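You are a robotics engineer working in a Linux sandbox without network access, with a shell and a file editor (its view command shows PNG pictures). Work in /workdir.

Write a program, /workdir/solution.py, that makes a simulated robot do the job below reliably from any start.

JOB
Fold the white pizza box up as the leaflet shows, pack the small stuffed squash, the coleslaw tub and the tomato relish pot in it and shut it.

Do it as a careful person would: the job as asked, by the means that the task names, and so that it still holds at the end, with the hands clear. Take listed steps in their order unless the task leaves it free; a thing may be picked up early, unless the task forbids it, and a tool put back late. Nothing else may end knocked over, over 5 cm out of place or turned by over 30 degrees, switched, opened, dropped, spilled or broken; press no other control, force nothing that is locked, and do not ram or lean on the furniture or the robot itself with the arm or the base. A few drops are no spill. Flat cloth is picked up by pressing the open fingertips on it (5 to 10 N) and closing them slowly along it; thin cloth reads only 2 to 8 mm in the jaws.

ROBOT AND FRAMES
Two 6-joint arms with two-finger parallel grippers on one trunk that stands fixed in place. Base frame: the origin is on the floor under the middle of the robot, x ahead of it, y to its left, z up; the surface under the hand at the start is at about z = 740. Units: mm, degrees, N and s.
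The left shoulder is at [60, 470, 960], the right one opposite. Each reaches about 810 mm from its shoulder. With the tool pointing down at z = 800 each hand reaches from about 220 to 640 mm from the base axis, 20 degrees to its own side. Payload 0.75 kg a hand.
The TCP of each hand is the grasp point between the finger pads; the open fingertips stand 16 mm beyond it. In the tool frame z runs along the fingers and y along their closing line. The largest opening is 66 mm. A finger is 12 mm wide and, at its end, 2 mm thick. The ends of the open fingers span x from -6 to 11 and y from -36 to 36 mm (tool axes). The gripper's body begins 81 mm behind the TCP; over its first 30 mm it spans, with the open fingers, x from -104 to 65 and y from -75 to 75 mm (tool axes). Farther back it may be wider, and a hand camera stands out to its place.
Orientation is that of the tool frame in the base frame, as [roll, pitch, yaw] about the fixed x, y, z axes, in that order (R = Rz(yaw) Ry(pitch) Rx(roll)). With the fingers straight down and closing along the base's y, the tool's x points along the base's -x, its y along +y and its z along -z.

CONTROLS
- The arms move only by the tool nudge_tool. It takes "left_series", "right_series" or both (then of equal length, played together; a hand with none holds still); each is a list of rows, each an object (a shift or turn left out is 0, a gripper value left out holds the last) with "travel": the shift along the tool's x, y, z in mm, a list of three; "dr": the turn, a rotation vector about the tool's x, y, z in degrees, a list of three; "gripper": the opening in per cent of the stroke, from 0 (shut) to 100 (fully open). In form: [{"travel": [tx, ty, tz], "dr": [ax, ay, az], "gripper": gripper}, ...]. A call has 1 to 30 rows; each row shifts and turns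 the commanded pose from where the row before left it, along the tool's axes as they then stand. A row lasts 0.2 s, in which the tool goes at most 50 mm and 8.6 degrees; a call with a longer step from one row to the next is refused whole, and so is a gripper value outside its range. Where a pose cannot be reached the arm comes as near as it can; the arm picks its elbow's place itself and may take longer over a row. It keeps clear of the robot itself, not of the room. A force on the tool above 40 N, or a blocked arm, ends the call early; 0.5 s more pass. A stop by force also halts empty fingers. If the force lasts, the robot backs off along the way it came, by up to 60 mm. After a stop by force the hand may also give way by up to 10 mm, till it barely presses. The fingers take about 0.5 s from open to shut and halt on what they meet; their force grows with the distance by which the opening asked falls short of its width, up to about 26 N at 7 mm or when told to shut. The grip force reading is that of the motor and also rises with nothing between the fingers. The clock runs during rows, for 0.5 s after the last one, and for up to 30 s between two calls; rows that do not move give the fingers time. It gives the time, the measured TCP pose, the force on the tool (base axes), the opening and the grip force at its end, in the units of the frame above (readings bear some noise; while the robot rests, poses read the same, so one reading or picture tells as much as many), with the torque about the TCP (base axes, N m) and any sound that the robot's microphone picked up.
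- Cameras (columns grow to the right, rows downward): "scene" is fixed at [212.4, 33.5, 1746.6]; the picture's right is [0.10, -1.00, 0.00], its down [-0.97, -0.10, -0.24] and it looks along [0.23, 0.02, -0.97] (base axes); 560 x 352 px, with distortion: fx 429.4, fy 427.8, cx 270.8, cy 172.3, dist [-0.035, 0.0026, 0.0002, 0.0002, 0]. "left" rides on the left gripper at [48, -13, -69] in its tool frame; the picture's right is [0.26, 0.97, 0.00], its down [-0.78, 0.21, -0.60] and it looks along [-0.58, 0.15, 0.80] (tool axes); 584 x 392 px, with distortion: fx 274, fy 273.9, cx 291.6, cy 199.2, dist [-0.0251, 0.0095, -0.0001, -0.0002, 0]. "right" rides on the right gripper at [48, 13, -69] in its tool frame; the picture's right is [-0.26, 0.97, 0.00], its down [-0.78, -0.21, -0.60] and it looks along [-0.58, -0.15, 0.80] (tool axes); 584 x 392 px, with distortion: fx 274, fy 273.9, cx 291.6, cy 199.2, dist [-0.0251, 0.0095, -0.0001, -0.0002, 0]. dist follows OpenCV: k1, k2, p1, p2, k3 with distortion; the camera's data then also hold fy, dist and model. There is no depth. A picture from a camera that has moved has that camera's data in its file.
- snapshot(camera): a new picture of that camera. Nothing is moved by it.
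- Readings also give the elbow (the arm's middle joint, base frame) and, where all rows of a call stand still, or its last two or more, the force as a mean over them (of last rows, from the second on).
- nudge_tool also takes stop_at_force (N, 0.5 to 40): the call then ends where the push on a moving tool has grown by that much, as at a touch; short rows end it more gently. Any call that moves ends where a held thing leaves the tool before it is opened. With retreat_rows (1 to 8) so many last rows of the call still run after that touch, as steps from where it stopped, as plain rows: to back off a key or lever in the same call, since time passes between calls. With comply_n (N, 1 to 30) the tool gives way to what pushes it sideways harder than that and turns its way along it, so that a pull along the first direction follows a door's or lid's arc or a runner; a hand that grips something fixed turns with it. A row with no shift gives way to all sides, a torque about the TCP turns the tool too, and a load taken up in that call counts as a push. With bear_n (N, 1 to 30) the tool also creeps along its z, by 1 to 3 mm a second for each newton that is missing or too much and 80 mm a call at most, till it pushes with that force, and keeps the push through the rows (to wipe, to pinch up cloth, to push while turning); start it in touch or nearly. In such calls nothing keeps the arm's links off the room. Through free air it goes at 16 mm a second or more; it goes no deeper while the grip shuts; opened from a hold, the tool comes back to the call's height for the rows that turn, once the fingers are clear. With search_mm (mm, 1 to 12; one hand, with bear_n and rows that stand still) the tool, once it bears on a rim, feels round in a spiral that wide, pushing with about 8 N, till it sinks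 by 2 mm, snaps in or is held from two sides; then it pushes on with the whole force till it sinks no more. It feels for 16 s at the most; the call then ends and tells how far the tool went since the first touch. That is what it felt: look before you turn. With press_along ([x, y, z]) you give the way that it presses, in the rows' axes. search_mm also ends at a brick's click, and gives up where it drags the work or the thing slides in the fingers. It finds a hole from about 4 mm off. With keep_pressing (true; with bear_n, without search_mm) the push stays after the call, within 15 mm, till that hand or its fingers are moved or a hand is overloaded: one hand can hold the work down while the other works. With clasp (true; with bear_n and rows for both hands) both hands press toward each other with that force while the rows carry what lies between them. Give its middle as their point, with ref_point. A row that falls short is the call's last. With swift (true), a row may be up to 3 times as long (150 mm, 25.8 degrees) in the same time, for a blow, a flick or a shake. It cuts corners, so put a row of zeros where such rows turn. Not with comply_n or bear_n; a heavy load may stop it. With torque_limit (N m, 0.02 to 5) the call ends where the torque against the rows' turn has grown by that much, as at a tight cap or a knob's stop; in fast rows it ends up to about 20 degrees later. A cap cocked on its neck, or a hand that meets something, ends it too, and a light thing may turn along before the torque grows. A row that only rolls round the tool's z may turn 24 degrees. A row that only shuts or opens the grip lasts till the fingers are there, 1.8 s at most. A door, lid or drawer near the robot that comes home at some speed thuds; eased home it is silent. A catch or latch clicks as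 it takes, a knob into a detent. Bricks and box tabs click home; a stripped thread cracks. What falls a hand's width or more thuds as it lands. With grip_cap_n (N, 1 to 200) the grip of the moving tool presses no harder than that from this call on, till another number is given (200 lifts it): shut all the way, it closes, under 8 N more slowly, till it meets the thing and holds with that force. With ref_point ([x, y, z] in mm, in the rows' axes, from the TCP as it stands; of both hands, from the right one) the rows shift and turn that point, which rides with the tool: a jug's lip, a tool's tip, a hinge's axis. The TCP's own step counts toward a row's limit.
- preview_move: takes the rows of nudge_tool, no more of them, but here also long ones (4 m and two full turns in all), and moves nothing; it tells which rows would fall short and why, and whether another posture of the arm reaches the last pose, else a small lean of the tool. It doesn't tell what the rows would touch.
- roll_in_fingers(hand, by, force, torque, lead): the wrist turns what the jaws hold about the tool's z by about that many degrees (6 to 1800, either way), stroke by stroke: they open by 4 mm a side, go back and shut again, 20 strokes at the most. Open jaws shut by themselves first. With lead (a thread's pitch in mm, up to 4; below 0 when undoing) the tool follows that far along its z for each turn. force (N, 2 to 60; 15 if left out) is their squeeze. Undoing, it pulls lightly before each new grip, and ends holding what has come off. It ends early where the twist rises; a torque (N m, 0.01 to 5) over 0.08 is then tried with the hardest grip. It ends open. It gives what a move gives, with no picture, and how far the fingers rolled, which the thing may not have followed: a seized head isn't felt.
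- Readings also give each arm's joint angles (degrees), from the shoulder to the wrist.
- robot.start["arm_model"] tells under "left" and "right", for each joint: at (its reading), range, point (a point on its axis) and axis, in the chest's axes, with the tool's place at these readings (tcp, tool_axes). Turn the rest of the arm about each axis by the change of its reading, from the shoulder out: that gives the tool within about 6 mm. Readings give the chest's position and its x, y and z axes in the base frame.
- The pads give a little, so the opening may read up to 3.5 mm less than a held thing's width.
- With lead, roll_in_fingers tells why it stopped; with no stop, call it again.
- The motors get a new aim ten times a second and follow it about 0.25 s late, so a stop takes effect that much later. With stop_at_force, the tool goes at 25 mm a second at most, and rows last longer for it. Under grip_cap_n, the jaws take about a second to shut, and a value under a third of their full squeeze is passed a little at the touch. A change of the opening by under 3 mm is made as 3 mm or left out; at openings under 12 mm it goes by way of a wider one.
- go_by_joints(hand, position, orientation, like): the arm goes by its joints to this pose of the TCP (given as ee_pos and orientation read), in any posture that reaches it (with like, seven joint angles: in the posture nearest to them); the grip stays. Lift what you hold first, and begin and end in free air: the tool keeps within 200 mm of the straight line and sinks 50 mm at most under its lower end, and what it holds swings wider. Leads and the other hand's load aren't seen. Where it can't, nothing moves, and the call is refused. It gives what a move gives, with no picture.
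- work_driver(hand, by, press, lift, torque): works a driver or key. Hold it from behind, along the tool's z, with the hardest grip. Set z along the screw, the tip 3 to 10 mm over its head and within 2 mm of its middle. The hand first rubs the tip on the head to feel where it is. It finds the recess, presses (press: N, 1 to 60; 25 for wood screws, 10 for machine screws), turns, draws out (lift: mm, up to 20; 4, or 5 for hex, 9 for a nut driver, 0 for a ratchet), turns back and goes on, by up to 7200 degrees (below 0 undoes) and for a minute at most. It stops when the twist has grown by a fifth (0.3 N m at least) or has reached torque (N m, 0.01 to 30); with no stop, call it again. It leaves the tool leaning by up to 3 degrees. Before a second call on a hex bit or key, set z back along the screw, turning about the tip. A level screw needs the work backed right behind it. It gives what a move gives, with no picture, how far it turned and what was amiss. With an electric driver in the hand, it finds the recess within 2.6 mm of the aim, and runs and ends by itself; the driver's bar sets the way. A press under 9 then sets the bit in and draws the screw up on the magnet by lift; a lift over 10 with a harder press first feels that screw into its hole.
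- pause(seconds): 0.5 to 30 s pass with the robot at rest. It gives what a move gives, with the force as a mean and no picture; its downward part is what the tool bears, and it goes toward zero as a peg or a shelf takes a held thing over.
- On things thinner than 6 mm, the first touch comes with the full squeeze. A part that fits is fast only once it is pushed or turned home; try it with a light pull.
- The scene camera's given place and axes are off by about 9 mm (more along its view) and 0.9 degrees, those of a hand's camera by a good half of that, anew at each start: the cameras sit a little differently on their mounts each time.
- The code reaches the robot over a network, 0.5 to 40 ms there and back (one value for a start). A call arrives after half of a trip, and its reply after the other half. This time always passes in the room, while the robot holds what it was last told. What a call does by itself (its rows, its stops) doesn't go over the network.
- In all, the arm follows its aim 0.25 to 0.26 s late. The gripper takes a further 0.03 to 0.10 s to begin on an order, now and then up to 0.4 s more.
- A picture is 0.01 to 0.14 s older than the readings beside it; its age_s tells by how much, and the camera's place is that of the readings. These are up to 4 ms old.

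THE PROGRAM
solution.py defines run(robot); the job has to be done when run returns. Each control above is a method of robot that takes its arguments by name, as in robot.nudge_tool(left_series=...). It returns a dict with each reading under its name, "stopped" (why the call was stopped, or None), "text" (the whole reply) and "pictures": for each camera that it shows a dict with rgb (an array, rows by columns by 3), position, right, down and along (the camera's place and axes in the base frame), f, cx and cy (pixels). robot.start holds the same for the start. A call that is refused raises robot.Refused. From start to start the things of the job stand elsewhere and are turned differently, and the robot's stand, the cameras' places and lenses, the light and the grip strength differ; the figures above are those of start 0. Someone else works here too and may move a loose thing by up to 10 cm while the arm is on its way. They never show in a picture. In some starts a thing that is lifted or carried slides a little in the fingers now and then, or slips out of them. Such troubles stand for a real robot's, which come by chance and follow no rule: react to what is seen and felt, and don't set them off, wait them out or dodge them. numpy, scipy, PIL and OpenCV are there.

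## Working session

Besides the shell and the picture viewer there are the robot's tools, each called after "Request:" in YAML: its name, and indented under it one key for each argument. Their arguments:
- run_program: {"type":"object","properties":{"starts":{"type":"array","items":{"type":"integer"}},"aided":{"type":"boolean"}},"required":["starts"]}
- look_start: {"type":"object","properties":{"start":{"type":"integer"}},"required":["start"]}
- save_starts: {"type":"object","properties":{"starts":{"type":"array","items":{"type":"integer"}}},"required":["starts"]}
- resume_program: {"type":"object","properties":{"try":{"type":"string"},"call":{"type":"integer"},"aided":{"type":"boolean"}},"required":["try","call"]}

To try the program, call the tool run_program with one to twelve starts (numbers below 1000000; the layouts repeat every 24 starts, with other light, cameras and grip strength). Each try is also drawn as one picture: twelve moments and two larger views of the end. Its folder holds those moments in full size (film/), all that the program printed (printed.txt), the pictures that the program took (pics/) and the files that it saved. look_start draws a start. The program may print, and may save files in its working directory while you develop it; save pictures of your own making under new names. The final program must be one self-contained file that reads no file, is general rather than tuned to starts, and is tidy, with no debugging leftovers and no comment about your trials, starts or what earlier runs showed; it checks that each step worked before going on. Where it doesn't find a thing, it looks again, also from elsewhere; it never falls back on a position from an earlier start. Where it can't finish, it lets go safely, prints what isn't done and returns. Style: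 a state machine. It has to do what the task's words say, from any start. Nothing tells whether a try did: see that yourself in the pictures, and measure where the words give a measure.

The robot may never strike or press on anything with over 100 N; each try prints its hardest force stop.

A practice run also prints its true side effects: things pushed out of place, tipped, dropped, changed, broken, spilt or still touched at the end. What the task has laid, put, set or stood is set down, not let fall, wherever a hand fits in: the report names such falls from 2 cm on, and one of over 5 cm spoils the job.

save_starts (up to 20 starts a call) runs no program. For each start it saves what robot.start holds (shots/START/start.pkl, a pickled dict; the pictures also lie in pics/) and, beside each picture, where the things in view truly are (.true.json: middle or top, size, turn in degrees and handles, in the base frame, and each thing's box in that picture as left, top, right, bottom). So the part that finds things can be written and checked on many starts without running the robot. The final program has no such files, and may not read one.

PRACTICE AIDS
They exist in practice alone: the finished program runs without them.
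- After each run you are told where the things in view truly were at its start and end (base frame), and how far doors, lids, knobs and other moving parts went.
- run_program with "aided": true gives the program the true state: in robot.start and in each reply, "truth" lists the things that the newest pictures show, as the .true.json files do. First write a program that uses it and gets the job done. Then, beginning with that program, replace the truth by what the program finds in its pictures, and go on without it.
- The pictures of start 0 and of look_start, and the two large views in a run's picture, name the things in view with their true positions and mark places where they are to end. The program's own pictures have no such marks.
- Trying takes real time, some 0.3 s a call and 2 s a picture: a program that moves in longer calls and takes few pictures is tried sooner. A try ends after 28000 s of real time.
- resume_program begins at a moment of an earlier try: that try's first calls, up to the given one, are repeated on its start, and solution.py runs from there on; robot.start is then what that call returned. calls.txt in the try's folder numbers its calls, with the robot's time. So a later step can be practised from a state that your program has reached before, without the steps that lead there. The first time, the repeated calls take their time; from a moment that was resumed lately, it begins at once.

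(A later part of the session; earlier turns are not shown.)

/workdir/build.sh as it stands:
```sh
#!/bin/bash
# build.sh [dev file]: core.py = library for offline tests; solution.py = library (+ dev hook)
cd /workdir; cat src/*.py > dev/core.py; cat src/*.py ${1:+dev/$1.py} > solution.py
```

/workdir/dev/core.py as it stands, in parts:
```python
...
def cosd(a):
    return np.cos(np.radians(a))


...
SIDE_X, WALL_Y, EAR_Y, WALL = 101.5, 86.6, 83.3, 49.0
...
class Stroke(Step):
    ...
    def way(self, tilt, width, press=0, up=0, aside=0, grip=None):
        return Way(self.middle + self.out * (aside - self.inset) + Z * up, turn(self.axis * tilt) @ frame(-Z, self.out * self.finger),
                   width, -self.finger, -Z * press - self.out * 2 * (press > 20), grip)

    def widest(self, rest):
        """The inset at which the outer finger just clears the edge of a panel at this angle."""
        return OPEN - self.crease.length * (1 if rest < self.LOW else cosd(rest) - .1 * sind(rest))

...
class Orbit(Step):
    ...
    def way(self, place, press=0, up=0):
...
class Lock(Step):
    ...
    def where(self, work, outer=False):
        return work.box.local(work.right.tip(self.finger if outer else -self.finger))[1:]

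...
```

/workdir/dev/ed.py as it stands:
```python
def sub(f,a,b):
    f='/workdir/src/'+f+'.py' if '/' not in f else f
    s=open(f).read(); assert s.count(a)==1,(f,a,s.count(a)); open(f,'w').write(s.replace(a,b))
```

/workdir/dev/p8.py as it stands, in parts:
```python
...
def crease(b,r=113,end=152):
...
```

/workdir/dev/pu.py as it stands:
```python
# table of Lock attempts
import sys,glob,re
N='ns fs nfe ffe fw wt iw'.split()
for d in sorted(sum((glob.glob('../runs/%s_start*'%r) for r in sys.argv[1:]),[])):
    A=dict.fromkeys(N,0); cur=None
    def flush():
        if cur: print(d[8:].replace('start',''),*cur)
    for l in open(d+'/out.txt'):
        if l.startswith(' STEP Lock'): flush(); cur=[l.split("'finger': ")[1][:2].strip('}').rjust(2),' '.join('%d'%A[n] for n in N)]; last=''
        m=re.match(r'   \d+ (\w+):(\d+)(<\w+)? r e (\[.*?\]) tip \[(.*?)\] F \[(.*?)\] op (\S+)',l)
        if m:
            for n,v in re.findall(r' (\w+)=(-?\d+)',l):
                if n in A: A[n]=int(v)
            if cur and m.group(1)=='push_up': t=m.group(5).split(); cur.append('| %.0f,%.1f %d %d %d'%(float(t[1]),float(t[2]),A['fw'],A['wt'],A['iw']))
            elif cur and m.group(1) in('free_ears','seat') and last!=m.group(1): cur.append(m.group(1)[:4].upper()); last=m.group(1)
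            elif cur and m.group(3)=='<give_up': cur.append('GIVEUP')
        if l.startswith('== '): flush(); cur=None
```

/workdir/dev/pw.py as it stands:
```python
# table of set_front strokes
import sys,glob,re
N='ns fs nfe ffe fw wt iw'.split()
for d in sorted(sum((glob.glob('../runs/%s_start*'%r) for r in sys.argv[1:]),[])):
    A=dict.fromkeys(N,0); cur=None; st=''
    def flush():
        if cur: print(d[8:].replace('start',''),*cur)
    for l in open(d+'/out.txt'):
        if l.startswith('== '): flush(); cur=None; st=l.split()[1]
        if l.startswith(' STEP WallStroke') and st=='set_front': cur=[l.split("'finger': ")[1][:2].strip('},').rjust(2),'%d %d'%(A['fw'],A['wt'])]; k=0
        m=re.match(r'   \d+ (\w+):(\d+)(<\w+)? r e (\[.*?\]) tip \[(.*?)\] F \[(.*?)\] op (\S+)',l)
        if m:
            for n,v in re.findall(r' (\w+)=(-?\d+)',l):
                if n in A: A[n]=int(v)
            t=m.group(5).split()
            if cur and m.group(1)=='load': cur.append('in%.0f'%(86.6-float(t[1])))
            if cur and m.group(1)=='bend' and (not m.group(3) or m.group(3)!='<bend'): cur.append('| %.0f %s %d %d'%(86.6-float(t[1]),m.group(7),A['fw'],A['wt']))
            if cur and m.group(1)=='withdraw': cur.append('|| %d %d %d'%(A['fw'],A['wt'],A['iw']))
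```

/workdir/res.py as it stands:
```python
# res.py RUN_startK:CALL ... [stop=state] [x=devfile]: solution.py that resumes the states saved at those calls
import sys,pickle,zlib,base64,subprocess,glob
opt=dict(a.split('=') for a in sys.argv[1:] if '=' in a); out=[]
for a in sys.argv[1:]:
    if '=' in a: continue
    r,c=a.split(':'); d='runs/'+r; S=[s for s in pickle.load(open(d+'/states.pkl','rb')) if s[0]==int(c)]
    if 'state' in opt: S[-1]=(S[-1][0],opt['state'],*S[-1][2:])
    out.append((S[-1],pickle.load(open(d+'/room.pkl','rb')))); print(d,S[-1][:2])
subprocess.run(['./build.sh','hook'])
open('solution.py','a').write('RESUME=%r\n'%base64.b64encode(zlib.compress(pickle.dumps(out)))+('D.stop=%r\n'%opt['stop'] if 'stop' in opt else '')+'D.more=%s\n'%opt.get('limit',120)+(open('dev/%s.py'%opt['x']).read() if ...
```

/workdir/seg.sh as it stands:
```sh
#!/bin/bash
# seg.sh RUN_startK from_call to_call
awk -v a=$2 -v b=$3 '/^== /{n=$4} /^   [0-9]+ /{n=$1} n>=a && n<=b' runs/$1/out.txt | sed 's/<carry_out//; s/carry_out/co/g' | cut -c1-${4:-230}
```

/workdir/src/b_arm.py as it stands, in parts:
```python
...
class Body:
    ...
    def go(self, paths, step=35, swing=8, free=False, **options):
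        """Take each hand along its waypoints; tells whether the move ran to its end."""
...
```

```bash
cd /workdir/dev; cat > _f.py <<'E'
from ed import sub
sub('g_fold','''    def span(self, angle, tilt):''','''    def best_inset(self, box):
        return min(self.widest(box.angles[self.crease.panel]) - 4, self.DEEPEST)

    def span(self, angle, tilt):''')
sub('g_fold','''        self.inset = min(self.widest(work.box.angles[crease.panel]) - 4, self.DEEPEST)
''','''        self.inset = self.best_inset(work.box)
''')
sub('g_fold','''            rest = work.box.angles[self.crease.panel]
            self.inset = min(self.widest(rest) - 4, self.DEEPEST)
''','''            rest, self.inset = work.box.angles[self.crease.panel], self.best_inset(work.box)
''')
sub('g_fold','''    def bend(self, work, rest, level):
        reached, hand = super().bend(work, rest, level), work.right
''','''    def best_inset(self, box):
        """As near to the wall as the inner wall's edge allows."""
        overhang = -cosd(np.cumsum(box.angles[[FRONT, TOP, INNER]])) @ (WALL, 7, WALL)
        return min(super().best_inset(box), max(21, overhang + 10))

    def bend(self, work, rest, level):
        reached, hand = super().bend(work, rest, level), work.right
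        extra = np.clip((work.box.angles[[TOP, INNER]].sum() - 77) / 2, 0, 3.5)
''')
sub('g_fold','''self.span(reached + 2 * (tilt < 20), tilt), self.PRESS)
''','''self.span(reached + 2 * (tilt < 20), tilt) - extra * (tilt < 10), self.PRESS)
''')
sub('g_fold','''        return 34 < self.where(work)[1] < 53
''','''        return 34 < self.where(work)[1] < 56
''')
sub('g_fold','''        for ways in ([self.way(y, z, onto - 3, span - 5, 23, 6, True), self.way(y - 3, z, -12, span - 5, 23, 9, True)],
                     [self.way(y - 7, z, -17, self.STRIDE, 23, 9, True)] * 2):
''','''        for ways in ([self.way(y, z, onto - 3, span - 5, 23, 6, True), self.way(y - 3, z, -12, span - 5, 26, 10, True)],
                     [self.way(y - 9, z, -17, self.STRIDE, 29, 12, True)] * 2):
''')
sub('g_fold','''        self.go(work, self.way(y - 7, z, 0, self.STRIDE, 21, 7, True), self.way(y - 7, z, 8, self.STRIDE, 17, 5, True))
''','''        self.go(work, self.way(y - 9, z, 0, self.STRIDE, 24, 9, True), self.way(y - 9, z, 8, self.STRIDE, 17, 6, True))
''')
E
python3 _f.py; cd ..; grep -n "^== lock_front" runs/112_start129/out.txt runs/113_start142/out.txt | cut -c1-140; python3 res.py 113_start139:326 113_start139:347 112_start129:$(grep -m1 "^== lock_front" runs/112_start129/out.txt | cut -d' ' -f4) 113_start142:374 stop=square_ears limit=150
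```

```text
runs/112_start129/out.txt:347:== lock_front call 314 t 487 cpu 26 angles ns=78 fs=80 nfe=73 ffe=69 nbe=66 fbe=65 fw=52 wt=64
runs/112_start129/out.txt:382:== lock_front call 346 t 560 cpu 30 angles ns=78 fs=84 nfe=80 ffe=84 nbe=66 fbe=65 fw=52 wt=63
runs/113_start142/out.txt:417:== lock_front call 374 t 566 cpu 32 angles ns=78 fs=78 nfe=69 ffe=77 nbe=68 fbe=63 fw=49 wt=63
runs/113_start142/out.txt:479:== lock_front call 430 t 684 cpu 39 angles ns=78 fs=83 nfe=80 ffe=90 nbe=68 fbe=65 fw=50 wt=63 iw=4
runs/113_start142/out.txt:526:== lock_front call 473 t 775 cpu 45 angles ns=78 fs=84 nfe=80 ffe=90 nbe=68 fbe=65 fw=50 wt=62 iw=4
runs/113_start139 (326, 'lock_front')
runs/113_start139 (347, 'set_front')
runs/112_start129 (314, 'lock_front')
runs/113_start142 (374, 'lock_front')
```

Request:
resume_program:
  try: "runs/113_start139"
  call: 326
  aided: true

```text
start 139: the program ran to its end; ended at 558 s after 45 calls; force stops 0; side effects: none; picture: runs/114_start139/film.png
truly, at the start (base frame, mm): white pizza box middle [415.0, -232.0, 741.0], turned 174.0 degrees; small stuffed squash middle [536.0, 75.0, 768.0], turned -94.0 degrees; white pizza box inside top [415.0, -233.0, 743.0], turned 174.0 degrees; coleslaw tub middle [416.0, 84.0, 769.0], turned -94.0 degrees; tomato relish pot middle [339.0, 89.0, 765.0], turned -94.0 degrees; cherry cheese board middle [461.0, 81.0, 745.0], turned -94.0 degrees; white pizza box right side middle [290.0, -219.0, 741.0], turned to 0.0 degrees (shut 90.0, open 0.0); white pizza box front wall middle [426.0, -121.0, 741.0], turned to -0.0 degrees (shut 90.0, open 0.0); white pizza box right front ear middle [301.0, -107.0, 741.0], turned to -0.0 degrees (shut 90.0, open 0.0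); white pizza box wall top middle [429.0, -93.0, 741.0], turned to -0.0 degrees (shut 90.0, open 0.0); white pizza box inner wall middle [432.0, -66.0, 741.0], turned to -0.0 degrees (shut 90.0, open 0.0); white pizza box back wall middle [404.0, -342.0, 741.0], turned to -0.0 degrees (shut 90.0, open 0.0); white pizza box right back ear middle [279.0, -329.0, 741.0], turned to 0.0 degrees (shut 90.0, open 0.0); white pizza box left side middle [541.0, -244.0, 741.0], turned to 0.0 degrees (shut 90.0, open 0.0); white pizza box left front ear middle [552.0, -132.0, 741.0], turned to -0.0 degrees (shut 90.0, open 0.0); white pizza box left back ear middle [530.0, -354.0, 741.0], turned to 0.0 degrees (shut 90.0, open 0.0)
truly, at the end (base frame, mm): white pizza box middle [394.0, -233.0, 741.0], turned -168.0 degrees; small stuffed squash middle [536.0, 75.0, 768.0], turned -94.0 degrees; white pizza box inside top [394.0, -234.0, 743.0], turned -168.0 degrees; coleslaw tub middle [416.0, 84.0, 769.0], turned -94.0 degrees; tomato relish pot middle [339.0, 89.0, 765.0], turned -94.0 degrees; white pizza box wall top middle [376.0, -151.0, 791.0], turned to 81.3 degrees (shut 90.0, open 0.0); white pizza box inner wall middle [377.0, -155.0, 767.0], turned to 97.8 degrees (shut 90.0, open 0.0); white pizza box front wall middle [375.0, -148.0, 766.0], turned to 89.5 degrees (shut 90.0, open 0.0); white pizza box right front ear middle [305.0, -167.0, 767.0], turned to 89.6 degrees (shut 90.0, open 0.0); white pizza box right side middle [294.0, -255.0, 766.0], turned to 89.0 degrees (shut 90.0, open 0.0); white pizza box left side middle [493.0, -211.0, 766.0], turned to 88.9 degrees (shut 90.0, open 0.0); white pizza box right back ear middle [339.0, -341.0, 766.0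], turned to 66.2 degrees (shut 90.0, open 0.0); white pizza box left back ear middle [489.0, -308.0, 766.0], turned to 66.0 degrees (shut 90.0, open 0.0); white pizza box back wall middle [418.0, -341.0, 741.0], turned to -0.0 degrees (shut 90.0, open 0.0); white pizza box lid middle [440.0, -445.0, 741.0], turned to -0.0 degrees (shut 90.0, open 0.0); cherry cheese board middle [461.0, 81.0, 745.0], turned -94.0 degrees
truly, parts that move: white pizza box right side turns from 90 (shut) to 0 (open) degrees: 0 at the start, 0 to 148.2 on the way, 89 at the end; white pizza box front wall turns from 90 (shut) to 0 (open) degrees: -0 at the start, -0.2 to 90.5 on the way, 89.5 at the end; white pizza box right front ear turns from 90 (shut) to 0 (open) degrees: -0 at the start, -27.9 to 132.8 on the way, 89.6 at the end; white pizza box wall top turns from 90 (shut) to 0 (open) degrees: -0 at the start, -0 to 149.4 on the way, 81.3 at the end; white pizza box inner wall turns from 90 (shut) to 0 (open) degrees: -0 at the start, -2.6 to 108.8 on the way, 97.8 at the end; white pizza box back wall turns from 90 (shut) to 0 (open) degrees: -0 at the start, -0.4 to 0.7 on the way, -0 at the end; white pizza box right back ear turns from 90 (shut) to 0 (open) degrees: 0 at the start, -28.3 to 118.3 on the way, 66.2 at the end; white pizza box left side turns from 90 (shut) to 0 (open) degrees: 0 at the start, 0 to 146.7 on the way, 88.9 at the end
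```

Request:
resume_program:
  try: "runs/113_start139"
  call: 347
  aided: true

```text
start 139: the program ran to its end; ended at 636 s after 63 calls; force stops 0; side effects: none; picture: runs/115_start139/film.png
truly, at the start (base frame, mm): white pizza box middle [415.0, -232.0, 741.0], turned 174.0 degrees; small stuffed squash middle [536.0, 75.0, 768.0], turned -94.0 degrees; white pizza box inside top [415.0, -233.0, 743.0], turned 174.0 degrees; coleslaw tub middle [416.0, 84.0, 769.0], turned -94.0 degrees; tomato relish pot middle [339.0, 89.0, 765.0], turned -94.0 degrees; cherry cheese board middle [461.0, 81.0, 745.0], turned -94.0 degrees; white pizza box right side middle [290.0, -219.0, 741.0], turned to 0.0 degrees (shut 90.0, open 0.0); white pizza box front wall middle [426.0, -121.0, 741.0], turned to -0.0 degrees (shut 90.0, open 0.0); white pizza box right front ear middle [301.0, -107.0, 741.0], turned to -0.0 degrees (shut 90.0, open 0.0); white pizza box wall top middle [429.0, -93.0, 741.0], turned to -0.0 degrees (shut 90.0, open 0.0); white pizza box inner wall middle [432.0, -66.0, 741.0], turned to -0.0 degrees (shut 90.0, open 0.0); white pizza box back wall middle [404.0, -342.0, 741.0], turned to -0.0 degrees (shut 90.0, open 0.0); white pizza box right back ear middle [279.0, -329.0, 741.0], turned to 0.0 degrees (shut 90.0, open 0.0); white pizza box left side middle [541.0, -244.0, 741.0], turned to 0.0 degrees (shut 90.0, open 0.0); white pizza box left front ear middle [552.0, -132.0, 741.0], turned to -0.0 degrees (shut 90.0, open 0.0); white pizza box left back ear middle [530.0, -354.0, 741.0], turned to 0.0 degrees (shut 90.0, open 0.0)
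truly, at the end (base frame, mm): white pizza box middle [402.0, -240.0, 741.0], turned -168.0 degrees; small stuffed squash middle [536.0, 75.0, 768.0], turned -94.0 degrees; white pizza box inside top [403.0, -242.0, 743.0], turned -168.0 degrees; coleslaw tub middle [416.0, 84.0, 769.0], turned -94.0 degrees; tomato relish pot middle [339.0, 89.0, 765.0], turned -94.0 degrees; white pizza box wall top middle [384.0, -159.0, 791.0], turned to 85.4 degrees (shut 90.0, open 0.0); white pizza box inner wall middle [385.0, -163.0, 767.0], turned to 93.7 degrees (shut 90.0, open 0.0); white pizza box front wall middle [384.0, -156.0, 766.0], turned to 89.4 degrees (shut 90.0, open 0.0); white pizza box right side middle [303.0, -262.0, 766.0], turned to 89.8 degrees (shut 90.0, open 0.0); white pizza box left side middle [502.0, -219.0, 766.0], turned to 89.6 degrees (shut 90.0, open 0.0); white pizza box right back ear middle [348.0, -349.0, 766.0], turned to 66.1 degrees (shut 90.0, open 0.0); white pizza box left back ear middle [497.0, -316.0, 766.0], turned to 66.0 degrees (shut 90.0, open 0.0); white pizza box back wall middle [426.0, -349.0, 741.0], turned to -0.0 degrees (shut 90.0, open 0.0); cherry cheese board middle [461.0, 81.0, 745.0], turned -94.0 degrees; white pizza box lid middle [449.0, -453.0, 741.0], turned to 0.0 degrees (shut 90.0, open 0.0); white pizza box right lid wing middle [337.0, -481.0, 742.0], turned to 0.2 degrees (shut 90.0, open 0.0)
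truly, parts that move: white pizza box right side turns from 90 (shut) to 0 (open) degrees: 0 at the start, 0 to 90.9 on the way, 89.8 at the end; white pizza box front wall turns from 90 (shut) to 0 (open) degrees: -0 at the start, -0 to 90.5 on the way, 89.4 at the end; white pizza box right front ear turns from 90 (shut) to 0 (open) degrees: -0 at the start, -0 to 108.4 on the way, 89.6 at the end; white pizza box wall top turns from 90 (shut) to 0 (open) degrees: -0 at the start, -0 to 98.4 on the way, 85.4 at the end; white pizza box inner wall turns from 90 (shut) to 0 (open) degrees: -0 at the start, -1.3 to 95.8 on the way, 93.7 at the end; white pizza box back wall turns from 90 (shut) to 0 (open) degrees: -0 at the start, -0.2 to 0.4 on the way, -0 at the end; white pizza box right back ear turns from 90 (shut) to 0 (open) degrees: 0 at the start, 0 to 66.3 on the way, 66.1 at the end; white pizza box left side turns from 90 (shut) to 0 (open) degrees: 0 at the start, 0 to 90.7 on the way, 89.6 at the end
```

```bash
cd /workdir/dev; python3 pw.py 114 115; python3 pu.py 114 115; python3 pv.py 114 115; cd ..; grep "free_ears\|step_off\|roll_over" runs/114_start139/out.txt | cut -c1-170
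```

```text
115_139  1 0 0 in23 | 23 48.1/0 83 66 | 23 38.2/0 85 66 | 20 25.9/1 85 54 || 49 66 0
114_139  1 81 86 79 83 46 66 0 | 69,54.8 72 96 2 | 60,50.3 78 98 4 | 60,50.0 78 98 4 FREE SEAT
115_139  1 84 86 82 84 49 66 0 | 71,58.5 64 96 2 | 62,53.3 75 96 2 | 61,50.1 78 98 4 FREE SEAT
114_139 [381.3 -175.5] 12 fw78 | y83 F7,26 s0 87 98 | y82 F6,30 s13 87 98 | y82 F-1,17 s0 87 98 || z40 87 13 OK
115_139 [390.0 -183.7] 12 fw78 | y83 F7,23 s2 86 98 | y82 F7,27 s13 86 98 | y81 F-0,12 s1 86 98 || z41 86 12 OK
   344 roll_over:1827<carry_out r e [-1.3 -0.9 6.4] tip [-11.0 59.9 48.4] F [-5.5 0.5 25.4] op 37.0/3 wt=94 iw=12 box 391,-215 13
   345 free_ears:1838<carry_out r e [-1.6 -1.6 -1.1] tip [-10.6 59.1 49.0] F [3.0 5.2 8.0] op 36.8/3 nfe=98 ffe=89 iw=10 box 392,-223 13
   346 free_ears:1844<carry_out r e [-1.0 -3.7 -0.7] tip [-10.5 58.7 48.6] F [0.9 2.8 11.1] op 40.1/0 nfe=96 box 393,-226 13
   347 free_ears:1845<carry_out r e [-0.6 -2.4 -0.2] tip [-10.8 58.2 48.7] F [-5.3 -1.0 19.3] op 31.4/0 wt=95 box 393,-224 13
   348 free_ears:1849<carry_out r e [-0.4 -4.5 0.2] tip [-9.6 83.0 50.5] F [-5.0 6.8 26.2] op 33.0/2 nfe=90 fw=87 wt=98 iw=-1 box 393,-224 13
   349 free_ears:1849<carry_out r e [1.7 -10.5 0.3] tip [-10.5 82.5 50.6] F [-4.8 5.9 30.0] op 20.9/0 box 397,-236 12
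   350 free_ears:1852<carry_out r e [1.5 -10.7 -0.1] tip [-10.8 82.3 50.0] F [-4.3 -1.0 17.4] op 21.1/0 iw=3 box 397,-236 12
   351 step_off:1860<free_ears r e [3.7 -3.4 -2.9] tip [-8.5 57.3 43.7] F [-2.1 -0.2 6.7] op 20.2/0 iw=11 box 397,-236 12
   352 step_off:1862<free_ears r e [4.8 -9.4 -5.1] tip [-8.7 52.0 42.8] F [0.9 -0.9 1.5] op 48.2/0 box 398,-237 12
   353 step_off:1863<free_ears r e [6.6 -11.6 -6.9] tip [-7.9 53.6 41.2] F [-3.8 -4.6 5.2] op 49.0/1 box 398,-234 12
   354 step_off:1864<free_ears r e [6.7 -6.8 -7.7] tip [-8.2 53.7 40.5] F [5.1 4.1 2.8] op 36.5/1 iw=13 box 398,-230 12
   355 roll_over:1827<carry_out r e [0.2 -3.1 -1.6] tip [-8.7 53.3 38.9] F [5.8 4.3 5.3] op 36.2/1 iw=15 box 394,-233 13
   356 roll_over:1827<carry_out r e [-1.7 -4.1 -0.9] tip [-9.4 53.5 36.0] F [3.6 2.0 6.9] op 36.1/0 iw=20 box 393,-234 13
   357 roll_over:1827<carry_out r e [-1.9 -3.2 0.1] tip [-8.5 56.3 30.6] F [4.7 -0.3 5.8] op 33.5/1 iw=32 box 392,-234 13
   358 roll_over:1827<carry_out r e [-3.0 -3.3 1.2] tip [-9.8 59.0 24.9] F [0.9 -1.6 6.1] op 30.1/5 fw=88 iw=42 box 392,-233 13
   359 roll_over:1827<carry_out r e [0.0 0.0 0.0] tip [-9.9 65.1 18.1] F [-1.1 -1.5 2.9] op 22.9/2 iw=59 box 391,-231 13
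   360 roll_over:1827<carry_out r e [-3.5 -4.3 -0.2] tip [-9.5 67.0 17.8] F [-5.0 -3.9 16.6] op 21.4/18 iw=61 box 391,-232 13
```

Request:
resume_program:
  try: "runs/112_start129"
  call: 314
  aided: true

```text
start 129: the program ran to its end; ended at 544 s after 34 calls; force stops 0; side effects: none; picture: runs/116_start129/film.png
truly, at the start (base frame, mm): white pizza box middle [440.0, -197.0, 741.0], turned 166.0 degrees; small stuffed squash middle [475.0, 66.0, 768.0], turned -94.0 degrees; white pizza box inside top [439.0, -198.0, 743.0], turned 166.0 degrees; coleslaw tub middle [355.0, 74.0, 769.0], turned -94.0 degrees; tomato relish pot middle [279.0, 79.0, 765.0], turned -94.0 degrees; cherry cheese board middle [400.0, 71.0, 745.0], turned -94.0 degrees; white pizza box right back ear middle [291.0, -273.0, 741.0], turned to 0.0 degrees (shut 90.0, open 0.0); white pizza box right side middle [317.0, -166.0, 741.0], turned to 0.0 degrees (shut 90.0, open 0.0); white pizza box back wall middle [413.0, -305.0, 741.0], turned to -0.0 degrees (shut 90.0, open 0.0); white pizza box right front ear middle [345.0, -57.0, 741.0], turned to -0.0 degrees (shut 90.0, open 0.0); white pizza box inner wall middle [480.0, -35.0, 741.0], turned to -0.0 degrees (shut 90.0, open 0.0); white pizza box right lid wing middle [273.0, -382.0, 741.0], turned to 0.0 degrees (shut 90.0, open 0.0); white pizza box wall top middle [474.0, -62.0, 741.0], turned to -0.0 degrees (shut 90.0, open 0.0); white pizza box lid middle [387.0, -407.0, 741.0], turned to 0.0 degrees (shut 90.0, open 0.0); white pizza box front wall middle [467.0, -89.0, 741.0], turned to -0.0 degrees (shut 90.0, open 0.0); white pizza box left back ear middle [535.0, -335.0, 741.0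], turned to 0.0 degrees (shut 90.0, open 0.0)
truly, at the end (base frame, mm): white pizza box middle [406.0, -323.0, 741.0], turned 176.0 degrees; small stuffed squash middle [475.0, 66.0, 768.0], turned -94.0 degrees; white pizza box inside top [406.0, -325.0, 743.0], turned 176.0 degrees; coleslaw tub middle [355.0, 74.0, 769.0], turned -94.0 degrees; tomato relish pot middle [279.0, 79.0, 765.0], turned -94.0 degrees; white pizza box wall top middle [411.0, -240.0, 791.0], turned to 81.0 degrees (shut 90.0, open 0.0); white pizza box inner wall middle [411.0, -243.0, 767.0], turned to 98.0 degrees (shut 90.0, open 0.0); white pizza box front wall middle [412.0, -236.0, 766.0], turned to 89.5 degrees (shut 90.0, open 0.0); white pizza box right front ear middle [339.0, -235.0, 767.0], turned to 89.6 degrees (shut 90.0, open 0.0); white pizza box right side middle [304.0, -316.0, 766.0], turned to 88.9 degrees (shut 90.0, open 0.0); white pizza box left side middle [507.0, -330.0, 766.0], turned to 88.9 degrees (shut 90.0, open 0.0); white pizza box right back ear middle [323.0, -412.0, 766.0], turned to 65.9 degrees (shut 90.0, open 0.0); white pizza box left back ear middle [476.0, -422.0, 766.0], turned to 66.2 degrees (shut 90.0, open 0.0); white pizza box back wall middle [398.0, -434.0, 741.0], turned to 0.0 degrees (shut 90.0, open 0.0); pizza box leaflet middle [688.0, -350.0, 873.0], turned -94.0 degrees; white pizza box lid middle [391.0, -540.0, 741.0], turned to -0.0 degrees (shut 90.0, open 0.0)
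truly, parts that move: white pizza box right back ear turns from 90 (shut) to 0 (open) degrees: 0 at the start, -23.6 to 117.8 on the way, 65.9 at the end; white pizza box right side turns from 90 (shut) to 0 (open) degrees: 0 at the start, 0 to 146.2 on the way, 88.9 at the end; white pizza box back wall turns from 90 (shut) to 0 (open) degrees: -0 at the start, -0.6 to 1.1 on the way, 0 at the end; white pizza box right front ear turns from 90 (shut) to 0 (open) degrees: -0 at the start, -23.2 to 125.1 on the way, 89.6 at the end; white pizza box inner wall turns from 90 (shut) to 0 (open) degrees: -0 at the start, -3.1 to 104.8 on the way, 98 at the end; white pizza box right lid wing turns from 90 (shut) to 0 (open) degrees: 0 at the start, 0 to 0.2 on the way, 0.2 at the end; white pizza box wall top turns from 90 (shut) to 0 (open) degrees: -0 at the start, -0 to 143.8 on the way, 81 at the end; white pizza box lid turns from 90 (shut) to 0 (open) degrees: 0 at the start, -0.2 to 0 on the way, -0 at the end
```

Request:
resume_program:
  try: "runs/113_start142"
  call: 374
  aided: true

```text
start 142: the program ran to its end; ended at 731 s after 83 calls; force stops 2, the hardest at 43 N; side effects: none; picture: runs/117_start142/film.png
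truly, at the start (base frame, mm): white pizza box middle [312.0, -291.0, 741.0], turned 178.0 degrees; small stuffed squash middle [462.0, 81.0, 768.0], turned -65.0 degrees; white pizza box inside top [311.0, -293.0, 743.0], turned 178.0 degrees; coleslaw tub middle [353.0, 31.0, 769.0], turned -65.0 degrees; tomato relish pot middle [283.0, -1.0, 765.0], turned -65.0 degrees; white pizza box inner wall middle [318.0, -125.0, 741.0], turned to -0.0 degrees (shut 90.0, open 0.0); cherry cheese board middle [394.0, 50.0, 745.0], turned -65.0 degrees; white pizza box wall top middle [317.0, -152.0, 741.0], turned to -0.0 degrees (shut 90.0, open 0.0); white pizza box left back ear middle [433.0, -407.0, 741.0], turned to 0.0 degrees (shut 90.0, open 0.0); white pizza box back wall middle [308.0, -403.0, 741.0], turned to -0.0 degrees (shut 90.0, open 0.0); white pizza box front wall middle [316.0, -180.0, 741.0], turned to -0.0 degrees (shut 90.0, open 0.0); white pizza box left lid wing middle [420.0, -516.0, 741.0], turned to 0.0 degrees (shut 90.0, open 0.0); white pizza box left side middle [438.0, -296.0, 741.0], turned to 0.0 degrees (shut 90.0, open 0.0); white pizza box right front ear middle [190.0, -175.0, 741.0], turned to -0.0 degrees (shut 90.0, open 0.0); white pizza box lid middle [304.0, -509.0, 741.0], turned to 0.0 degrees (shut 90.0, open 0.0); pizza box leaflet middle [615.0, -340.0, 873.0], turned -87.0 degrees
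truly, at the end (base frame, mm): white pizza box middle [349.0, -258.0, 741.0], turned -178.0 degrees; small stuffed squash middle [462.0, 86.0, 768.0], turned -68.0 degrees; white pizza box inside top [349.0, -260.0, 743.0], turned -178.0 degrees; coleslaw tub middle [352.0, 41.0, 769.0], turned -68.0 degrees; tomato relish pot middle [280.0, 12.0, 765.0], turned -68.0 degrees; white pizza box wall top middle [346.0, -174.0, 791.0], turned to 83.5 degrees (shut 90.0, open 0.0); white pizza box inner wall middle [346.0, -178.0, 767.0], turned to 95.6 degrees (shut 90.0, open 0.0); white pizza box front wall middle [346.0, -171.0, 766.0], turned to 89.4 degrees (shut 90.0, open 0.0); white pizza box left front ear middle [418.0, -172.0, 766.0], turned to 89.6 degrees (shut 90.0, open 0.0); white pizza box right side middle [247.0, -261.0, 766.0], turned to 90.4 degrees (shut 90.0, open 0.0); white pizza box left side middle [450.0, -254.0, 766.0], turned to 90.4 degrees (shut 90.0, open 0.0); white pizza box right back ear middle [276.0, -354.0, 766.0], turned to 67.9 degrees (shut 90.0, open 0.0); white pizza box left back ear middle [428.0, -350.0, 766.0], turned to 65.7 degrees (shut 90.0, open 0.0); white pizza box back wall middle [352.0, -369.0, 742.0], turned to 0.0 degrees (shut 90.0, open 0.0); cherry cheese board middle [393.0, 58.0, 745.0], turned -68.0 degrees; white pizza box lid middle [356.0, -475.0, 742.0], turned to -0.0 degrees (shut 90.0, open 0.0)
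truly, parts that move: white pizza box inner wall turns from 90 (shut) to 0 (open) degrees: -0 at the start, -3.1 to 109.7 on the way, 95.6 at the end; white pizza box wall top turns from 90 (shut) to 0 (open) degrees: -0 at the start, -0.1 to 145.4 on the way, 83.5 at the end; white pizza box left back ear turns from 90 (shut) to 0 (open) degrees: 0 at the start, -23.7 to 118.5 on the way, 65.7 at the end; white pizza box back wall turns from 90 (shut) to 0 (open) degrees: -0 at the start, -0.4 to 1 on the way, 0 at the end; white pizza box front wall turns from 90 (shut) to 0 (open) degrees: -0 at the start, -0.2 to 90.4 on the way, 89.4 at the end; white pizza box left lid wing turns from 90 (shut) to 0 (open) degrees: 0 at the start, 0 to 0.4 on the way, 0.4 at the end; white pizza box left side turns from 90 (shut) to 0 (open) degrees: 0 at the start, 0 to 146.2 on the way, 90.4 at the end; white pizza box right front ear turns from 90 (shut) to 0 (open) degrees: -0 at the start, -22.5 to 121.8 on the way, 89.6 at the end
```

```bash
cd /workdir/dev; python3 pw.py 116 117; python3 pu.py 116 117; python3 pv.py 116 117; cd ..; grep "free_ears\|step_off\|roll_over\|push_up\|STOP\|PRINT\|^==" runs/117_start142/out.txt | cut -c1-170
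```

```text
117_142  1 50 80 in15 | 16 43.9/0 83 63 | 16 34.3/0 85 63 | 13 20.1/26 85 46 || 49 63 -1
116_129  1 0 0 0 0 0 0 0 | 66,60.0 70 92 2 | 62,54.2 80 92 2 | 59,51.3 84 93 2 | 64,49.5 78 97 6 FREE SEAT
117_142  1 86 78 83 77 49 63 0 | 76,62.1 66 90 2 | 66,58.7 74 90 2 | 64,58.5 74 92 2 | 60,59.1 76 92 0 GIVEUP
117_142  1 84 86 82 83 49 63 -1 | 77,59.3 63 96 2 | 67,53.8 75 96 2 | 63,50.0 81 97 2 FREE SEAT
116_129 [411.6 -246.2] -5 fw80 | y84 F8,23 s6 82 94 | y82 F7,28 s10 82 94 | y83 F1,10 s0 82 94 || z40 82 32 OK
117_142 [344.0 -193.2] 3 fw83 | y87 F5,25 s5 85 98 | y86 F6,28 s10 85 98 | y86 F-2,13 s0 85 97 || z40 87 13 OK
== lock_front call 374 t 0 cpu 1 angles ns=78 fs=78 nfe=69 ffe=77 nbe=68 fbe=63 fw=49 wt=63
   388 home_in:432<push_up r e [-2.0 -4.1 -7.3] tip [-15.6 121.2 64.0] F [0.4 0.1 0.7] op 47.9/0 box 371,-249 -7
   389 home_in:436<push_up r e [-0.7 0.0 -0.7] tip [-14.1 125.4 70.6] F [-1.1 -3.4 -1.0] op 47.9/0 box 371,-249 -7
   390 push_up:1809<carry_out r e [1.9 1.6 4.0] tip [-11.2 76.2 62.1] F [2.3 5.7 1.1] op 47.9/0 ns=84 nfe=86 ffe=97 fw=66 wt=90 iw=2 box 368,-276 -7
   391 push_up:1811<carry_out r e [3.3 0.0 6.1] tip [-10.6 65.7 58.7] F [2.2 5.1 1.9] op 35.7/1 ns=86 fs=83 nfe=93 ffe=104 fw=74 box 368,-284 -7
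   392 push_up:1812<carry_out r e [3.2 1.8 6.6] tip [-10.7 64.3 58.5] F [3.5 7.2 8.4] op 36.0/1 wt=92 box 368,-284 -7
   393 push_up:1814<carry_out r e [5.2 0.9 8.2] tip [-10.3 60.4 59.1] F [1.6 6.2 9.9] op 36.0/1 ffe=102 fw=76 iw=-0 box 368,-298 -7
== raise_front call 399 t 616 cpu 9 angles ns=87 fs=85 nfe=87 ffe=83 nbe=68 fbe=66 fw=51 wt=76 iw=5
== set_front call 399 t 616 cpu 9 angles ns=87 fs=85 nfe=87 ffe=83 nbe=68 fbe=66 fw=51 wt=76 iw=5
  STOP stopped in row 4 (right hand): the held thing left the tool; the commanded pose is now the measured one
== lock_front call 418 t 664 cpu 10 angles ns=78 fs=82 nfe=87 ffe=82 nbe=68 fbe=66 fw=50 wt=61
   429 home_in:432<push_up r e [1.5 -2.4 -1.8] tip [-13.9 123.6 69.8] F [-0.7 -0.8 1.0] op 47.9/0 box 347,-198 2
   430 home_in:436<push_up r e [-1.4 0.5 -1.1] tip [-16.7 126.5 70.4] F [-2.8 -4.4 -0.6] op 47.9/0 box 347,-198 2
   431 push_up:1809<carry_out r e [-0.3 -0.1 1.2] tip [-15.3 77.0 59.3] F [1.3 5.7 1.1] op 47.9/0 nfe=91 ffe=89 fw=63 wt=96 iw=2 box 349,-227 2
   432 push_up:1811<carry_out r e [0.2 -3.2 1.1] tip [-14.3 67.2 53.8] F [2.0 4.4 1.4] op 37.1/3 ns=87 fs=88 nfe=103 ffe=101 fw=75 box 349,-238 2
   433 push_up:1812<carry_out r e [-0.5 -6.4 -2.2] tip [-15.0 63.4 50.0] F [2.9 5.2 6.0] op 36.4/0 ns=90 fs=90 nfe=106 ffe=103 fw=81 wt=97 box 349,-240 2
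   434 roll_over:1827<carry_out r e [-0.5 -1.2 5.8] tip [-14.8 62.0 47.8] F [-0.9 1.6 19.2] op 37.1/2 nfe=107 ffe=105 wt=95 iw=9 box 349,-240 2
   435 free_ears:1838<carry_out r e [-3.4 -0.5 -0.4] tip [-15.0 67.8 48.4] F [2.1 2.7 4.4] op 29.6/4 nfe=89 ffe=89 fw=83 box 348,-250 3
   436 free_ears:1844<carry_out r e [-0.4 -3.5 -0.3] tip [-14.0 65.3 48.4] F [2.5 4.5 4.5] op 33.0/0 box 350,-251 3
   437 free_ears:1845<carry_out r e [0.3 -4.3 0.5] tip [-13.6 64.8 49.0] F [-5.0 -4.1 18.8] op 24.5/0 wt=96 iw=5 box 350,-251 3
   438 free_ears:1849<carry_out r e [1.1 -4.9 0.0] tip [-12.9 87.0 50.6] F [-3.2 5.1 24.6] op 25.5/2 fw=85 wt=98 iw=-1 box 351,-256 3
   439 free_ears:1849<carry_out r e [1.8 -9.1 0.3] tip [-14.3 86.5 50.8] F [-2.0 6.3 28.5] op 21.8/0 box 352,-266 2
   440 free_ears:1852<carry_out r e [2.1 -9.2 0.3] tip [-14.1 85.8 50.7] F [-1.8 -1.6 12.7] op 21.4/0 wt=97 iw=4 box 352,-266 2
   441 step_off:1860<free_ears r e [4.0 -4.8 -1.0] tip [-11.6 58.4 46.1] F [-1.0 0.6 5.3] op 21.1/0 iw=9 box 352,-266 2
   442 step_off:1862<free_ears r e [6.7 -9.5 -3.1] tip [-10.4 54.6 44.3] F [-1.6 -0.8 1.7] op 48.3/0 iw=11 box 353,-267 2
   443 step_off:1863<free_ears r e [5.5 -7.3 -6.4] tip [-9.5 55.2 40.9] F [-1.7 -4.3 3.8] op 48.6/2 fw=87 iw=13 box 351,-258 3
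   444 step_off:1864<free_ears r e [2.4 -3.2 -7.6] tip [-10.1 56.6 39.8] F [2.9 3.9 -0.4] op 37.7/5 wt=98 box 349,-257 3
   445 roll_over:1827<carry_out r e [-0.3 -2.4 -1.7] tip [-10.5 57.3 38.3] F [4.7 4.7 5.5] op 37.1/3 iw=16 box 347,-259 3
   446 roll_over:1827<carry_out r e [-0.6 -3.0 0.0] tip [-10.7 57.6 36.8] F [4.0 2.8 4.9] op 36.0/1 iw=20 box 347,-259 3
   447 roll_over:1827<carry_out r e [-0.9 -1.2 0.8] tip [-11.0 59.5 31.3] F [2.5 0.1 3.0] op 33.7/2 iw=30 box 347,-257 3
  STOP stopped in row 3 (right hand): the held thing left the tool; the commanded pose is now the measured one
   448 roll_over:1827<carry_out r e [0.0 0.0 0.0] tip [-10.9 64.5 26.0] F [1.0 0.3 0.6] op 28.2/5 iw=44 box 346,-257 3
   449 roll_over:1827<carry_out r e [-2.5 -3.2 -2.2] tip [-11.6 70.2 16.7] F [-1.9 -0.9 11.4] op 22.1/12 fw=89 iw=62 box 346,-259 3
   450 roll_over:1827<carry_out r e [-2.2 -5.7 -1.4] tip [-11.4 70.6 16.6] F [-3.3 -3.8 11.7] op 21.8/32 box 346,-259 3
== square_ears call 457 t 731 cpu 13 angles ns=90 fs=90 nfe=89 ffe=89 nbe=69 fbe=66 fw=91 wt=83 iw=96
```

```bash
cd /workdir; grep -B3 -A3 "force" runs/117_start142/out.txt | cut -c1-190 | head -40; grep -n -i "stop" runs/117_start142/calls.txt | cut -c1-250 | tail; grep -n "CARRY" runs/117_start142/out.txt; ./seg.sh 117_start142 406 419 170
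```

```text
2: CARRY Slide [-107.2 40.0 28.0] [372.0 -286.0] 4 -> [372.0 -246.0] -6
52: CARRY Slide [105.3 -40.0 28.0] [364.0 -314.6] -7 -> [340.0 -194.6] 3
   407 load:1604<land r e [0.4 -0.9 -0.1] tip [12.8 71.3 2.6] F [5.6 9.8 23.5] op 64.3/0 box 367,-305 -7
   408 bend:1622<bend r e [-0.4 -6.5 -0.0] tip [12.4 71.3 2.9] F [2.4 3.3 19.4] op 40.8/1 fw=60 box 366,-307 -7
   409 bend:1626<bend r e [-0.3 -7.1 -1.1] tip [12.4 70.7 2.5] F [-1.4 1.4 24.9] op 35.0/2 ns=84 fs=84 nfe=87 ffe=87 fw=73 wt=60 iw=-1 box 366,-307 -7
   410 bend:1629<bend r e [-0.3 -7.0 -1.5] tip [12.5 70.7 2.6] F [0.9 2.7 20.6] op 30.6/0 nfe=90 ffe=90 fw=84 wt=63 box 366,-307 -7
   411 bend:1629<bend r e [-0.4 -3.6 -0.5] tip [12.3 71.0 2.8] F [1.3 6.1 21.9] op 34.0/0 nfe=92 ffe=92 fw=86 box 366,-308 -7
   413 bend:1677 r e [0.6 -5.2 -0.8] tip [13.9 70.4 3.0] F [-3.6 3.2 22.9] op 43.9/0 nfe=89 ffe=88 fw=83 box 365,-309 -7
   414 bend:1677 r e [0.3 -5.1 -0.5] tip [13.8 70.4 2.6] F [-2.8 0.9 22.3] op 34.3/0 nfe=90 ffe=91 fw=85 box 365,-309 -7
  STOP stopped in row 4 (right hand): the held thing left the tool; the commanded pose is now the measured one
   415 bend:1677 r e [0.0 0.0 0.0] tip [13.8 73.9 4.0] F [0.3 2.0 6.6] op 20.1/26 ffe=89 wt=46 iw=-3 box 365,-309 -7
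   416 straighten:1657 r e [0.1 -7.4 -0.5] tip [12.1 82.4 2.8] F [-2.8 -3.8 23.4] op 66.0/0 nfe=82 ffe=81 fw=49 wt=63 iw=-1 box 363,-323 -8
   417 withdraw:1380 r e [0.5 -2.1 -5.2] tip [10.2 79.3 117.4] F [1.3 0.9 -3.0] op 66.0/0 box 366,-319 -8
  LOOK 10 right 77 0.82 blur 1.4 moved [0.6 -15.1] -0.7 err [-2.6 4.0] 0.7 rise 0.0 [0.0 0.1] ns 78(84)~5.0 fs 82(83)~0.8 nfe 87(82)~5.0 ffe 82(81)~1.3 fw 50(49)~0.7 wt 6
== lock_front call 418 t 664 cpu 10 angles ns=78 fs=82 nfe=87 ffe=82 nbe=68 fbe=66 fw=50 wt=61
 CARRY Slide [105.3 -40.0 28.0] [364.0 -314.6] -7 -> [340.0 -194.6] 3
   419 travel:454<approach r e [-1.4 -1.5 1.3] tip [101.8 -36.0 89.4] F [-0.0 0.8 2.2] op 66.0/0 box 366,-319 -8
  LOOK 11 right 68 0.91 blur 1.1 moved [1.1 0.4] 0.1 err [-1.6 4.5] 0.8 rise -0.4 [-0.0 -0.0] ns 88(84)~2.5 nfe 87(82)~5.0 wt 61(63)~3.3 iw 2(-1)~3.7 0.5s
```

```bash
cd /workdir/dev; cat > _f.py <<'E'
from ed import sub
sub('g_fold','''        if self.where(work)[1] > 51:
            self.go(work, self.way(y - 94, 55, -12, close, 6, 4), self.way(y - 104, 51, -12, close, 14, 5))
''','''        for onward, press in ((94, 14), (106, 23)):  # the ears hold it up until the sides are upright
            if self.where(work)[1] > 53:
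                self.go(work, self.way(y - onward, 53, -12, close, press - 4, press / 3),
                        self.way(y - onward - 8, 51, -12, close, press, press / 3))
''')
E
python3 _f.py; cd ..; python3 res.py 113_start142:374 stop=square_ears limit=70
```

```text
runs/113_start142 (374, 'lock_front')
```

Request:
resume_program:
  try: "runs/113_start142"
  call: 374
  aided: true

```text
start 142: the program ran to its end; ended at 725 s after 78 calls; force stops 0; side effects: none; picture: runs/118_start142/film.png
truly, at the start (base frame, mm): white pizza box middle [312.0, -291.0, 741.0], turned 178.0 degrees; small stuffed squash middle [462.0, 81.0, 768.0], turned -65.0 degrees; white pizza box inside top [311.0, -293.0, 743.0], turned 178.0 degrees; coleslaw tub middle [353.0, 31.0, 769.0], turned -65.0 degrees; tomato relish pot middle [283.0, -1.0, 765.0], turned -65.0 degrees; white pizza box inner wall middle [318.0, -125.0, 741.0], turned to -0.0 degrees (shut 90.0, open 0.0); cherry cheese board middle [394.0, 50.0, 745.0], turned -65.0 degrees; white pizza box wall top middle [317.0, -152.0, 741.0], turned to -0.0 degrees (shut 90.0, open 0.0); white pizza box left back ear middle [433.0, -407.0, 741.0], turned to 0.0 degrees (shut 90.0, open 0.0); white pizza box back wall middle [308.0, -403.0, 741.0], turned to -0.0 degrees (shut 90.0, open 0.0); white pizza box front wall middle [316.0, -180.0, 741.0], turned to -0.0 degrees (shut 90.0, open 0.0); white pizza box left lid wing middle [420.0, -516.0, 741.0], turned to 0.0 degrees (shut 90.0, open 0.0); white pizza box left side middle [438.0, -296.0, 741.0], turned to 0.0 degrees (shut 90.0, open 0.0); white pizza box right front ear middle [190.0, -175.0, 741.0], turned to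 -0.0 degrees (shut 90.0, open 0.0); white pizza box lid middle [304.0, -509.0, 741.0], turned to 0.0 degrees (shut 90.0, open 0.0); pizza box leaflet middle [615.0, -340.0, 873.0], turned -87.0 degrees
truly, at the end (base frame, mm): white pizza box middle [346.0, -379.0, 742.0], turned -175.0 degrees; small stuffed squash middle [462.0, 86.0, 768.0], turned -68.0 degrees; white pizza box inside top [346.0, -381.0, 743.0], turned -175.0 degrees; coleslaw tub middle [352.0, 41.0, 769.0], turned -68.0 degrees; tomato relish pot middle [280.0, 12.0, 765.0], turned -68.0 degrees; white pizza box wall top middle [336.0, -263.0, 782.0], turned to 79.6 degrees (shut 90.0, open 0.0); white pizza box inner wall middle [338.0, -281.0, 802.0], turned to 1.2 degrees (shut 90.0, open 0.0); white pizza box front wall middle [338.0, -277.0, 760.0], turned to 49.5 degrees (shut 90.0, open 0.0); white pizza box left front ear middle [413.0, -287.0, 768.0], turned to 83.7 degrees (shut 90.0, open 0.0); white pizza box right front ear middle [265.0, -299.0, 768.0], turned to 83.6 degrees (shut 90.0, open 0.0); cherry cheese board middle [393.0, 58.0, 745.0], turned -68.0 degrees; white pizza box left side middle [449.0, -371.0, 766.0], turned to 85.9 degrees (shut 90.0, open 0.0); white pizza box right side middle [243.0, -387.0, 766.0], turned to 85.7 degrees (shut 90.0, open 0.0); pizza box leaflet middle [615.0, -340.0, 873.0], turned -87.0 degrees; white pizza box right back ear middle [275.0, -478.0, 768.0], turned to 67.9 degrees (shut 90.0, open 0.0); white pizza box left back ear middle [431.0, -467.0, 768.0], turned to 65.6 degrees (shut 90.0, open 0.0)
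truly, parts that move: white pizza box inner wall turns from 90 (shut) to 0 (open) degrees: -0 at the start, -5.8 to 10.8 on the way, 1.2 at the end; white pizza box wall top turns from 90 (shut) to 0 (open) degrees: -0 at the start, -0 to 107.7 on the way, 79.6 at the end; white pizza box left back ear turns from 90 (shut) to 0 (open) degrees: 0 at the start, 0 to 66 on the way, 65.6 at the end; white pizza box back wall turns from 90 (shut) to 0 (open) degrees: -0 at the start, -2.1 to 0.3 on the way, -2.1 at the end; white pizza box front wall turns from 90 (shut) to 0 (open) degrees: -0 at the start, -0 to 91.3 on the way, 49.5 at the end; white pizza box left lid wing turns from 90 (shut) to 0 (open) degrees: 0 at the start, 0 to 0.3 on the way, 0.3 at the end; white pizza box left side turns from 90 (shut) to 0 (open) degrees: 0 at the start, 0 to 91.2 on the way, 85.9 at the end; white pizza box right front ear turns from 90 (shut) to 0 (open) degrees: -0 at the start, -0 to 109.4 on the way, 83.6 at the end
```

```bash
cd /workdir; grep "free_ears\|step_off\|roll_over\|push_up\|STOP\|PRINT\|^==" runs/118_start142/out.txt | cut -c1-170
```

```text
== lock_front call 374 t 0 cpu 1 angles ns=78 fs=78 nfe=69 ffe=77 nbe=68 fbe=63 fw=49 wt=63
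   390 home_in:432<push_up r e [-1.5 -4.1 -7.9] tip [-15.3 121.6 63.5] F [1.3 2.7 0.9] op 47.9/0 box 370,-251 -7
   391 home_in:436<push_up r e [-0.0 0.8 -0.1] tip [-13.8 126.5 71.1] F [0.6 0.1 -1.6] op 47.9/0 box 370,-251 -7
   392 push_up:1809<carry_out r e [2.4 0.5 5.5] tip [-12.2 76.3 63.7] F [2.8 5.2 0.3] op 47.9/0 ns=84 nfe=85 ffe=94 fw=65 wt=90 iw=2 box 368,-279 -7
   393 push_up:1811<carry_out r e [3.6 -1.1 6.4] tip [-12.5 63.6 59.0] F [1.8 3.4 1.1] op 35.7/0 ns=86 fs=83 nfe=92 ffe=103 fw=73 wt=92 box 369,-285 -7
   394 push_up:1812<carry_out r e [2.9 -1.2 7.0] tip [-12.4 62.7 59.0] F [3.8 7.2 8.2] op 35.7/0 nfe=94 fw=74 box 368,-287 -7
   395 push_up:1815<carry_out r e [2.7 -1.4 8.1] tip [-12.1 60.5 59.1] F [2.9 7.0 7.7] op 36.0/1 wt=94 iw=0 box 366,-300 -7
   396 push_up:1815<carry_out r e [2.0 -5.2 7.7] tip [-12.7 44.6 58.9] F [3.6 8.1 13.5] op 36.0/1 ns=91 fs=91 nfe=109 ffe=121 fw=91 iw=-2 box 366,-300 -7
== raise_front call 398 t 610 cpu 6 angles ns=90 fs=85 nfe=80 ffe=80 nbe=68 fbe=65 fw=54 wt=71 iw=4
== set_front call 398 t 610 cpu 6 angles ns=90 fs=85 nfe=80 ffe=80 nbe=68 fbe=65 fw=54 wt=71 iw=4
== lock_front call 419 t 667 cpu 8 angles ns=78 fs=83 nfe=80 ffe=83 nbe=68 fbe=65 fw=50 wt=61
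   432 home_in:432<push_up r e [-3.1 -3.2 -3.7] tip [-17.6 120.1 67.9] F [0.9 1.6 1.6] op 47.9/0 box 342,-213 2
   433 home_in:436<push_up r e [-1.7 -0.3 -1.5] tip [-16.2 123.1 70.0] F [-2.0 -3.9 -0.8] op 47.9/0 box 342,-213 2
   434 push_up:1809<carry_out r e [2.5 0.9 1.6] tip [-13.6 77.5 59.9] F [2.0 4.8 0.1] op 47.9/0 nfe=90 ffe=86 fw=63 wt=95 iw=2 box 346,-244 2
   435 push_up:1811<carry_out r e [3.1 -0.7 3.0] tip [-13.3 69.3 55.8] F [3.6 5.5 2.2] op 37.1/2 ns=86 nfe=100 ffe=96 fw=72 box 347,-255 2
   436 push_up:1812<carry_out r e [2.8 0.9 3.1] tip [-13.6 67.9 55.3] F [3.2 6.6 10.0] op 37.1/2 box 347,-255 2
   437 push_up:1815<carry_out r e [3.0 -0.2 4.1] tip [-13.4 68.9 55.4] F [3.9 5.9 7.5] op 36.7/1 box 348,-272 2
   438 push_up:1815<carry_out r e [2.4 -5.5 3.9] tip [-12.4 69.7 55.2] F [1.5 5.5 15.0] op 36.7/1 nfe=99 box 347,-290 2
   439 roll_over:1829<carry_out r e [2.2 1.9 10.1] tip [-12.2 72.2 51.8] F [-0.3 4.7 25.8] op 36.4/0 ns=90 fs=90 nfe=91 ffe=88 fw=68 wt=98 iw=8 box 347,-290 2
   440 free_ears:1840<carry_out r e [0.8 -1.2 -0.3] tip [-14.1 77.6 52.4] F [2.2 6.6 10.7] op 30.9/3 nfe=88 wt=100 iw=3 box 348,-301 2
   441 free_ears:1846<carry_out r e [0.6 -6.9 -0.3] tip [-12.1 73.6 52.7] F [1.6 3.9 8.0] op 34.3/0 iw=6 box 347,-304 3
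   442 free_ears:1847<carry_out r e [1.1 -7.6 -0.9] tip [-12.0 73.1 51.8] F [-3.1 -2.2 20.7] op 25.8/0 wt=97 iw=10 box 347,-304 3
   443 free_ears:1851<carry_out r e [-0.7 -11.3 -1.2] tip [-11.3 99.5 48.4] F [-1.8 8.3 28.1] op 26.2/2 wt=107 iw=-5 box 346,-319 3
   444 free_ears:1851<carry_out r e [-0.3 -13.2 -1.3] tip [-10.7 99.4 48.4] F [-3.3 7.1 32.8] op 21.1/0 box 346,-327 3
   445 free_ears:1854<carry_out r e [3.2 -12.3 4.5] tip [-11.7 99.1 53.9] F [-4.7 -2.3 22.7] op 21.1/0 wt=98 iw=9 box 349,-326 2
   446 step_off:1862<free_ears r e [5.2 -7.4 0.5] tip [-10.9 76.8 51.7] F [0.1 6.0 20.3] op 18.7/0 box 351,-333 2
   447 step_off:1864<free_ears r e [8.0 -12.6 0.1] tip [-10.5 76.1 51.8] F [-1.7 1.3 15.0] op 46.6/0 nfe=90 ffe=90 iw=10 box 353,-338 2
   448 step_off:1865<free_ears r e [7.5 3.2 2.7] tip [-10.7 91.8 52.2] F [0.7 -1.0 30.1] op 48.3/2 nfe=88 ffe=88 wt=96 bw=-2 box 353,-330 2 z776 t23
   449 step_off:1866<free_ears r e [7.1 3.5 2.3] tip [-11.0 92.3 52.1] F [4.3 4.3 26.1] op 36.0/1 box 353,-331 2 z775 t23
   450 roll_over:1829<carry_out r e [6.9 8.8 8.8] tip [-11.6 93.9 49.9] F [7.5 7.1 27.3] op 35.0/0 box 353,-323 2 z788 t33
== raise_front call 452 t 725 cpu 13 angles ns=86 fs=86 nfe=80 ffe=80 nbe=68 fbe=65 fw=50 wt=72 iw=4
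```

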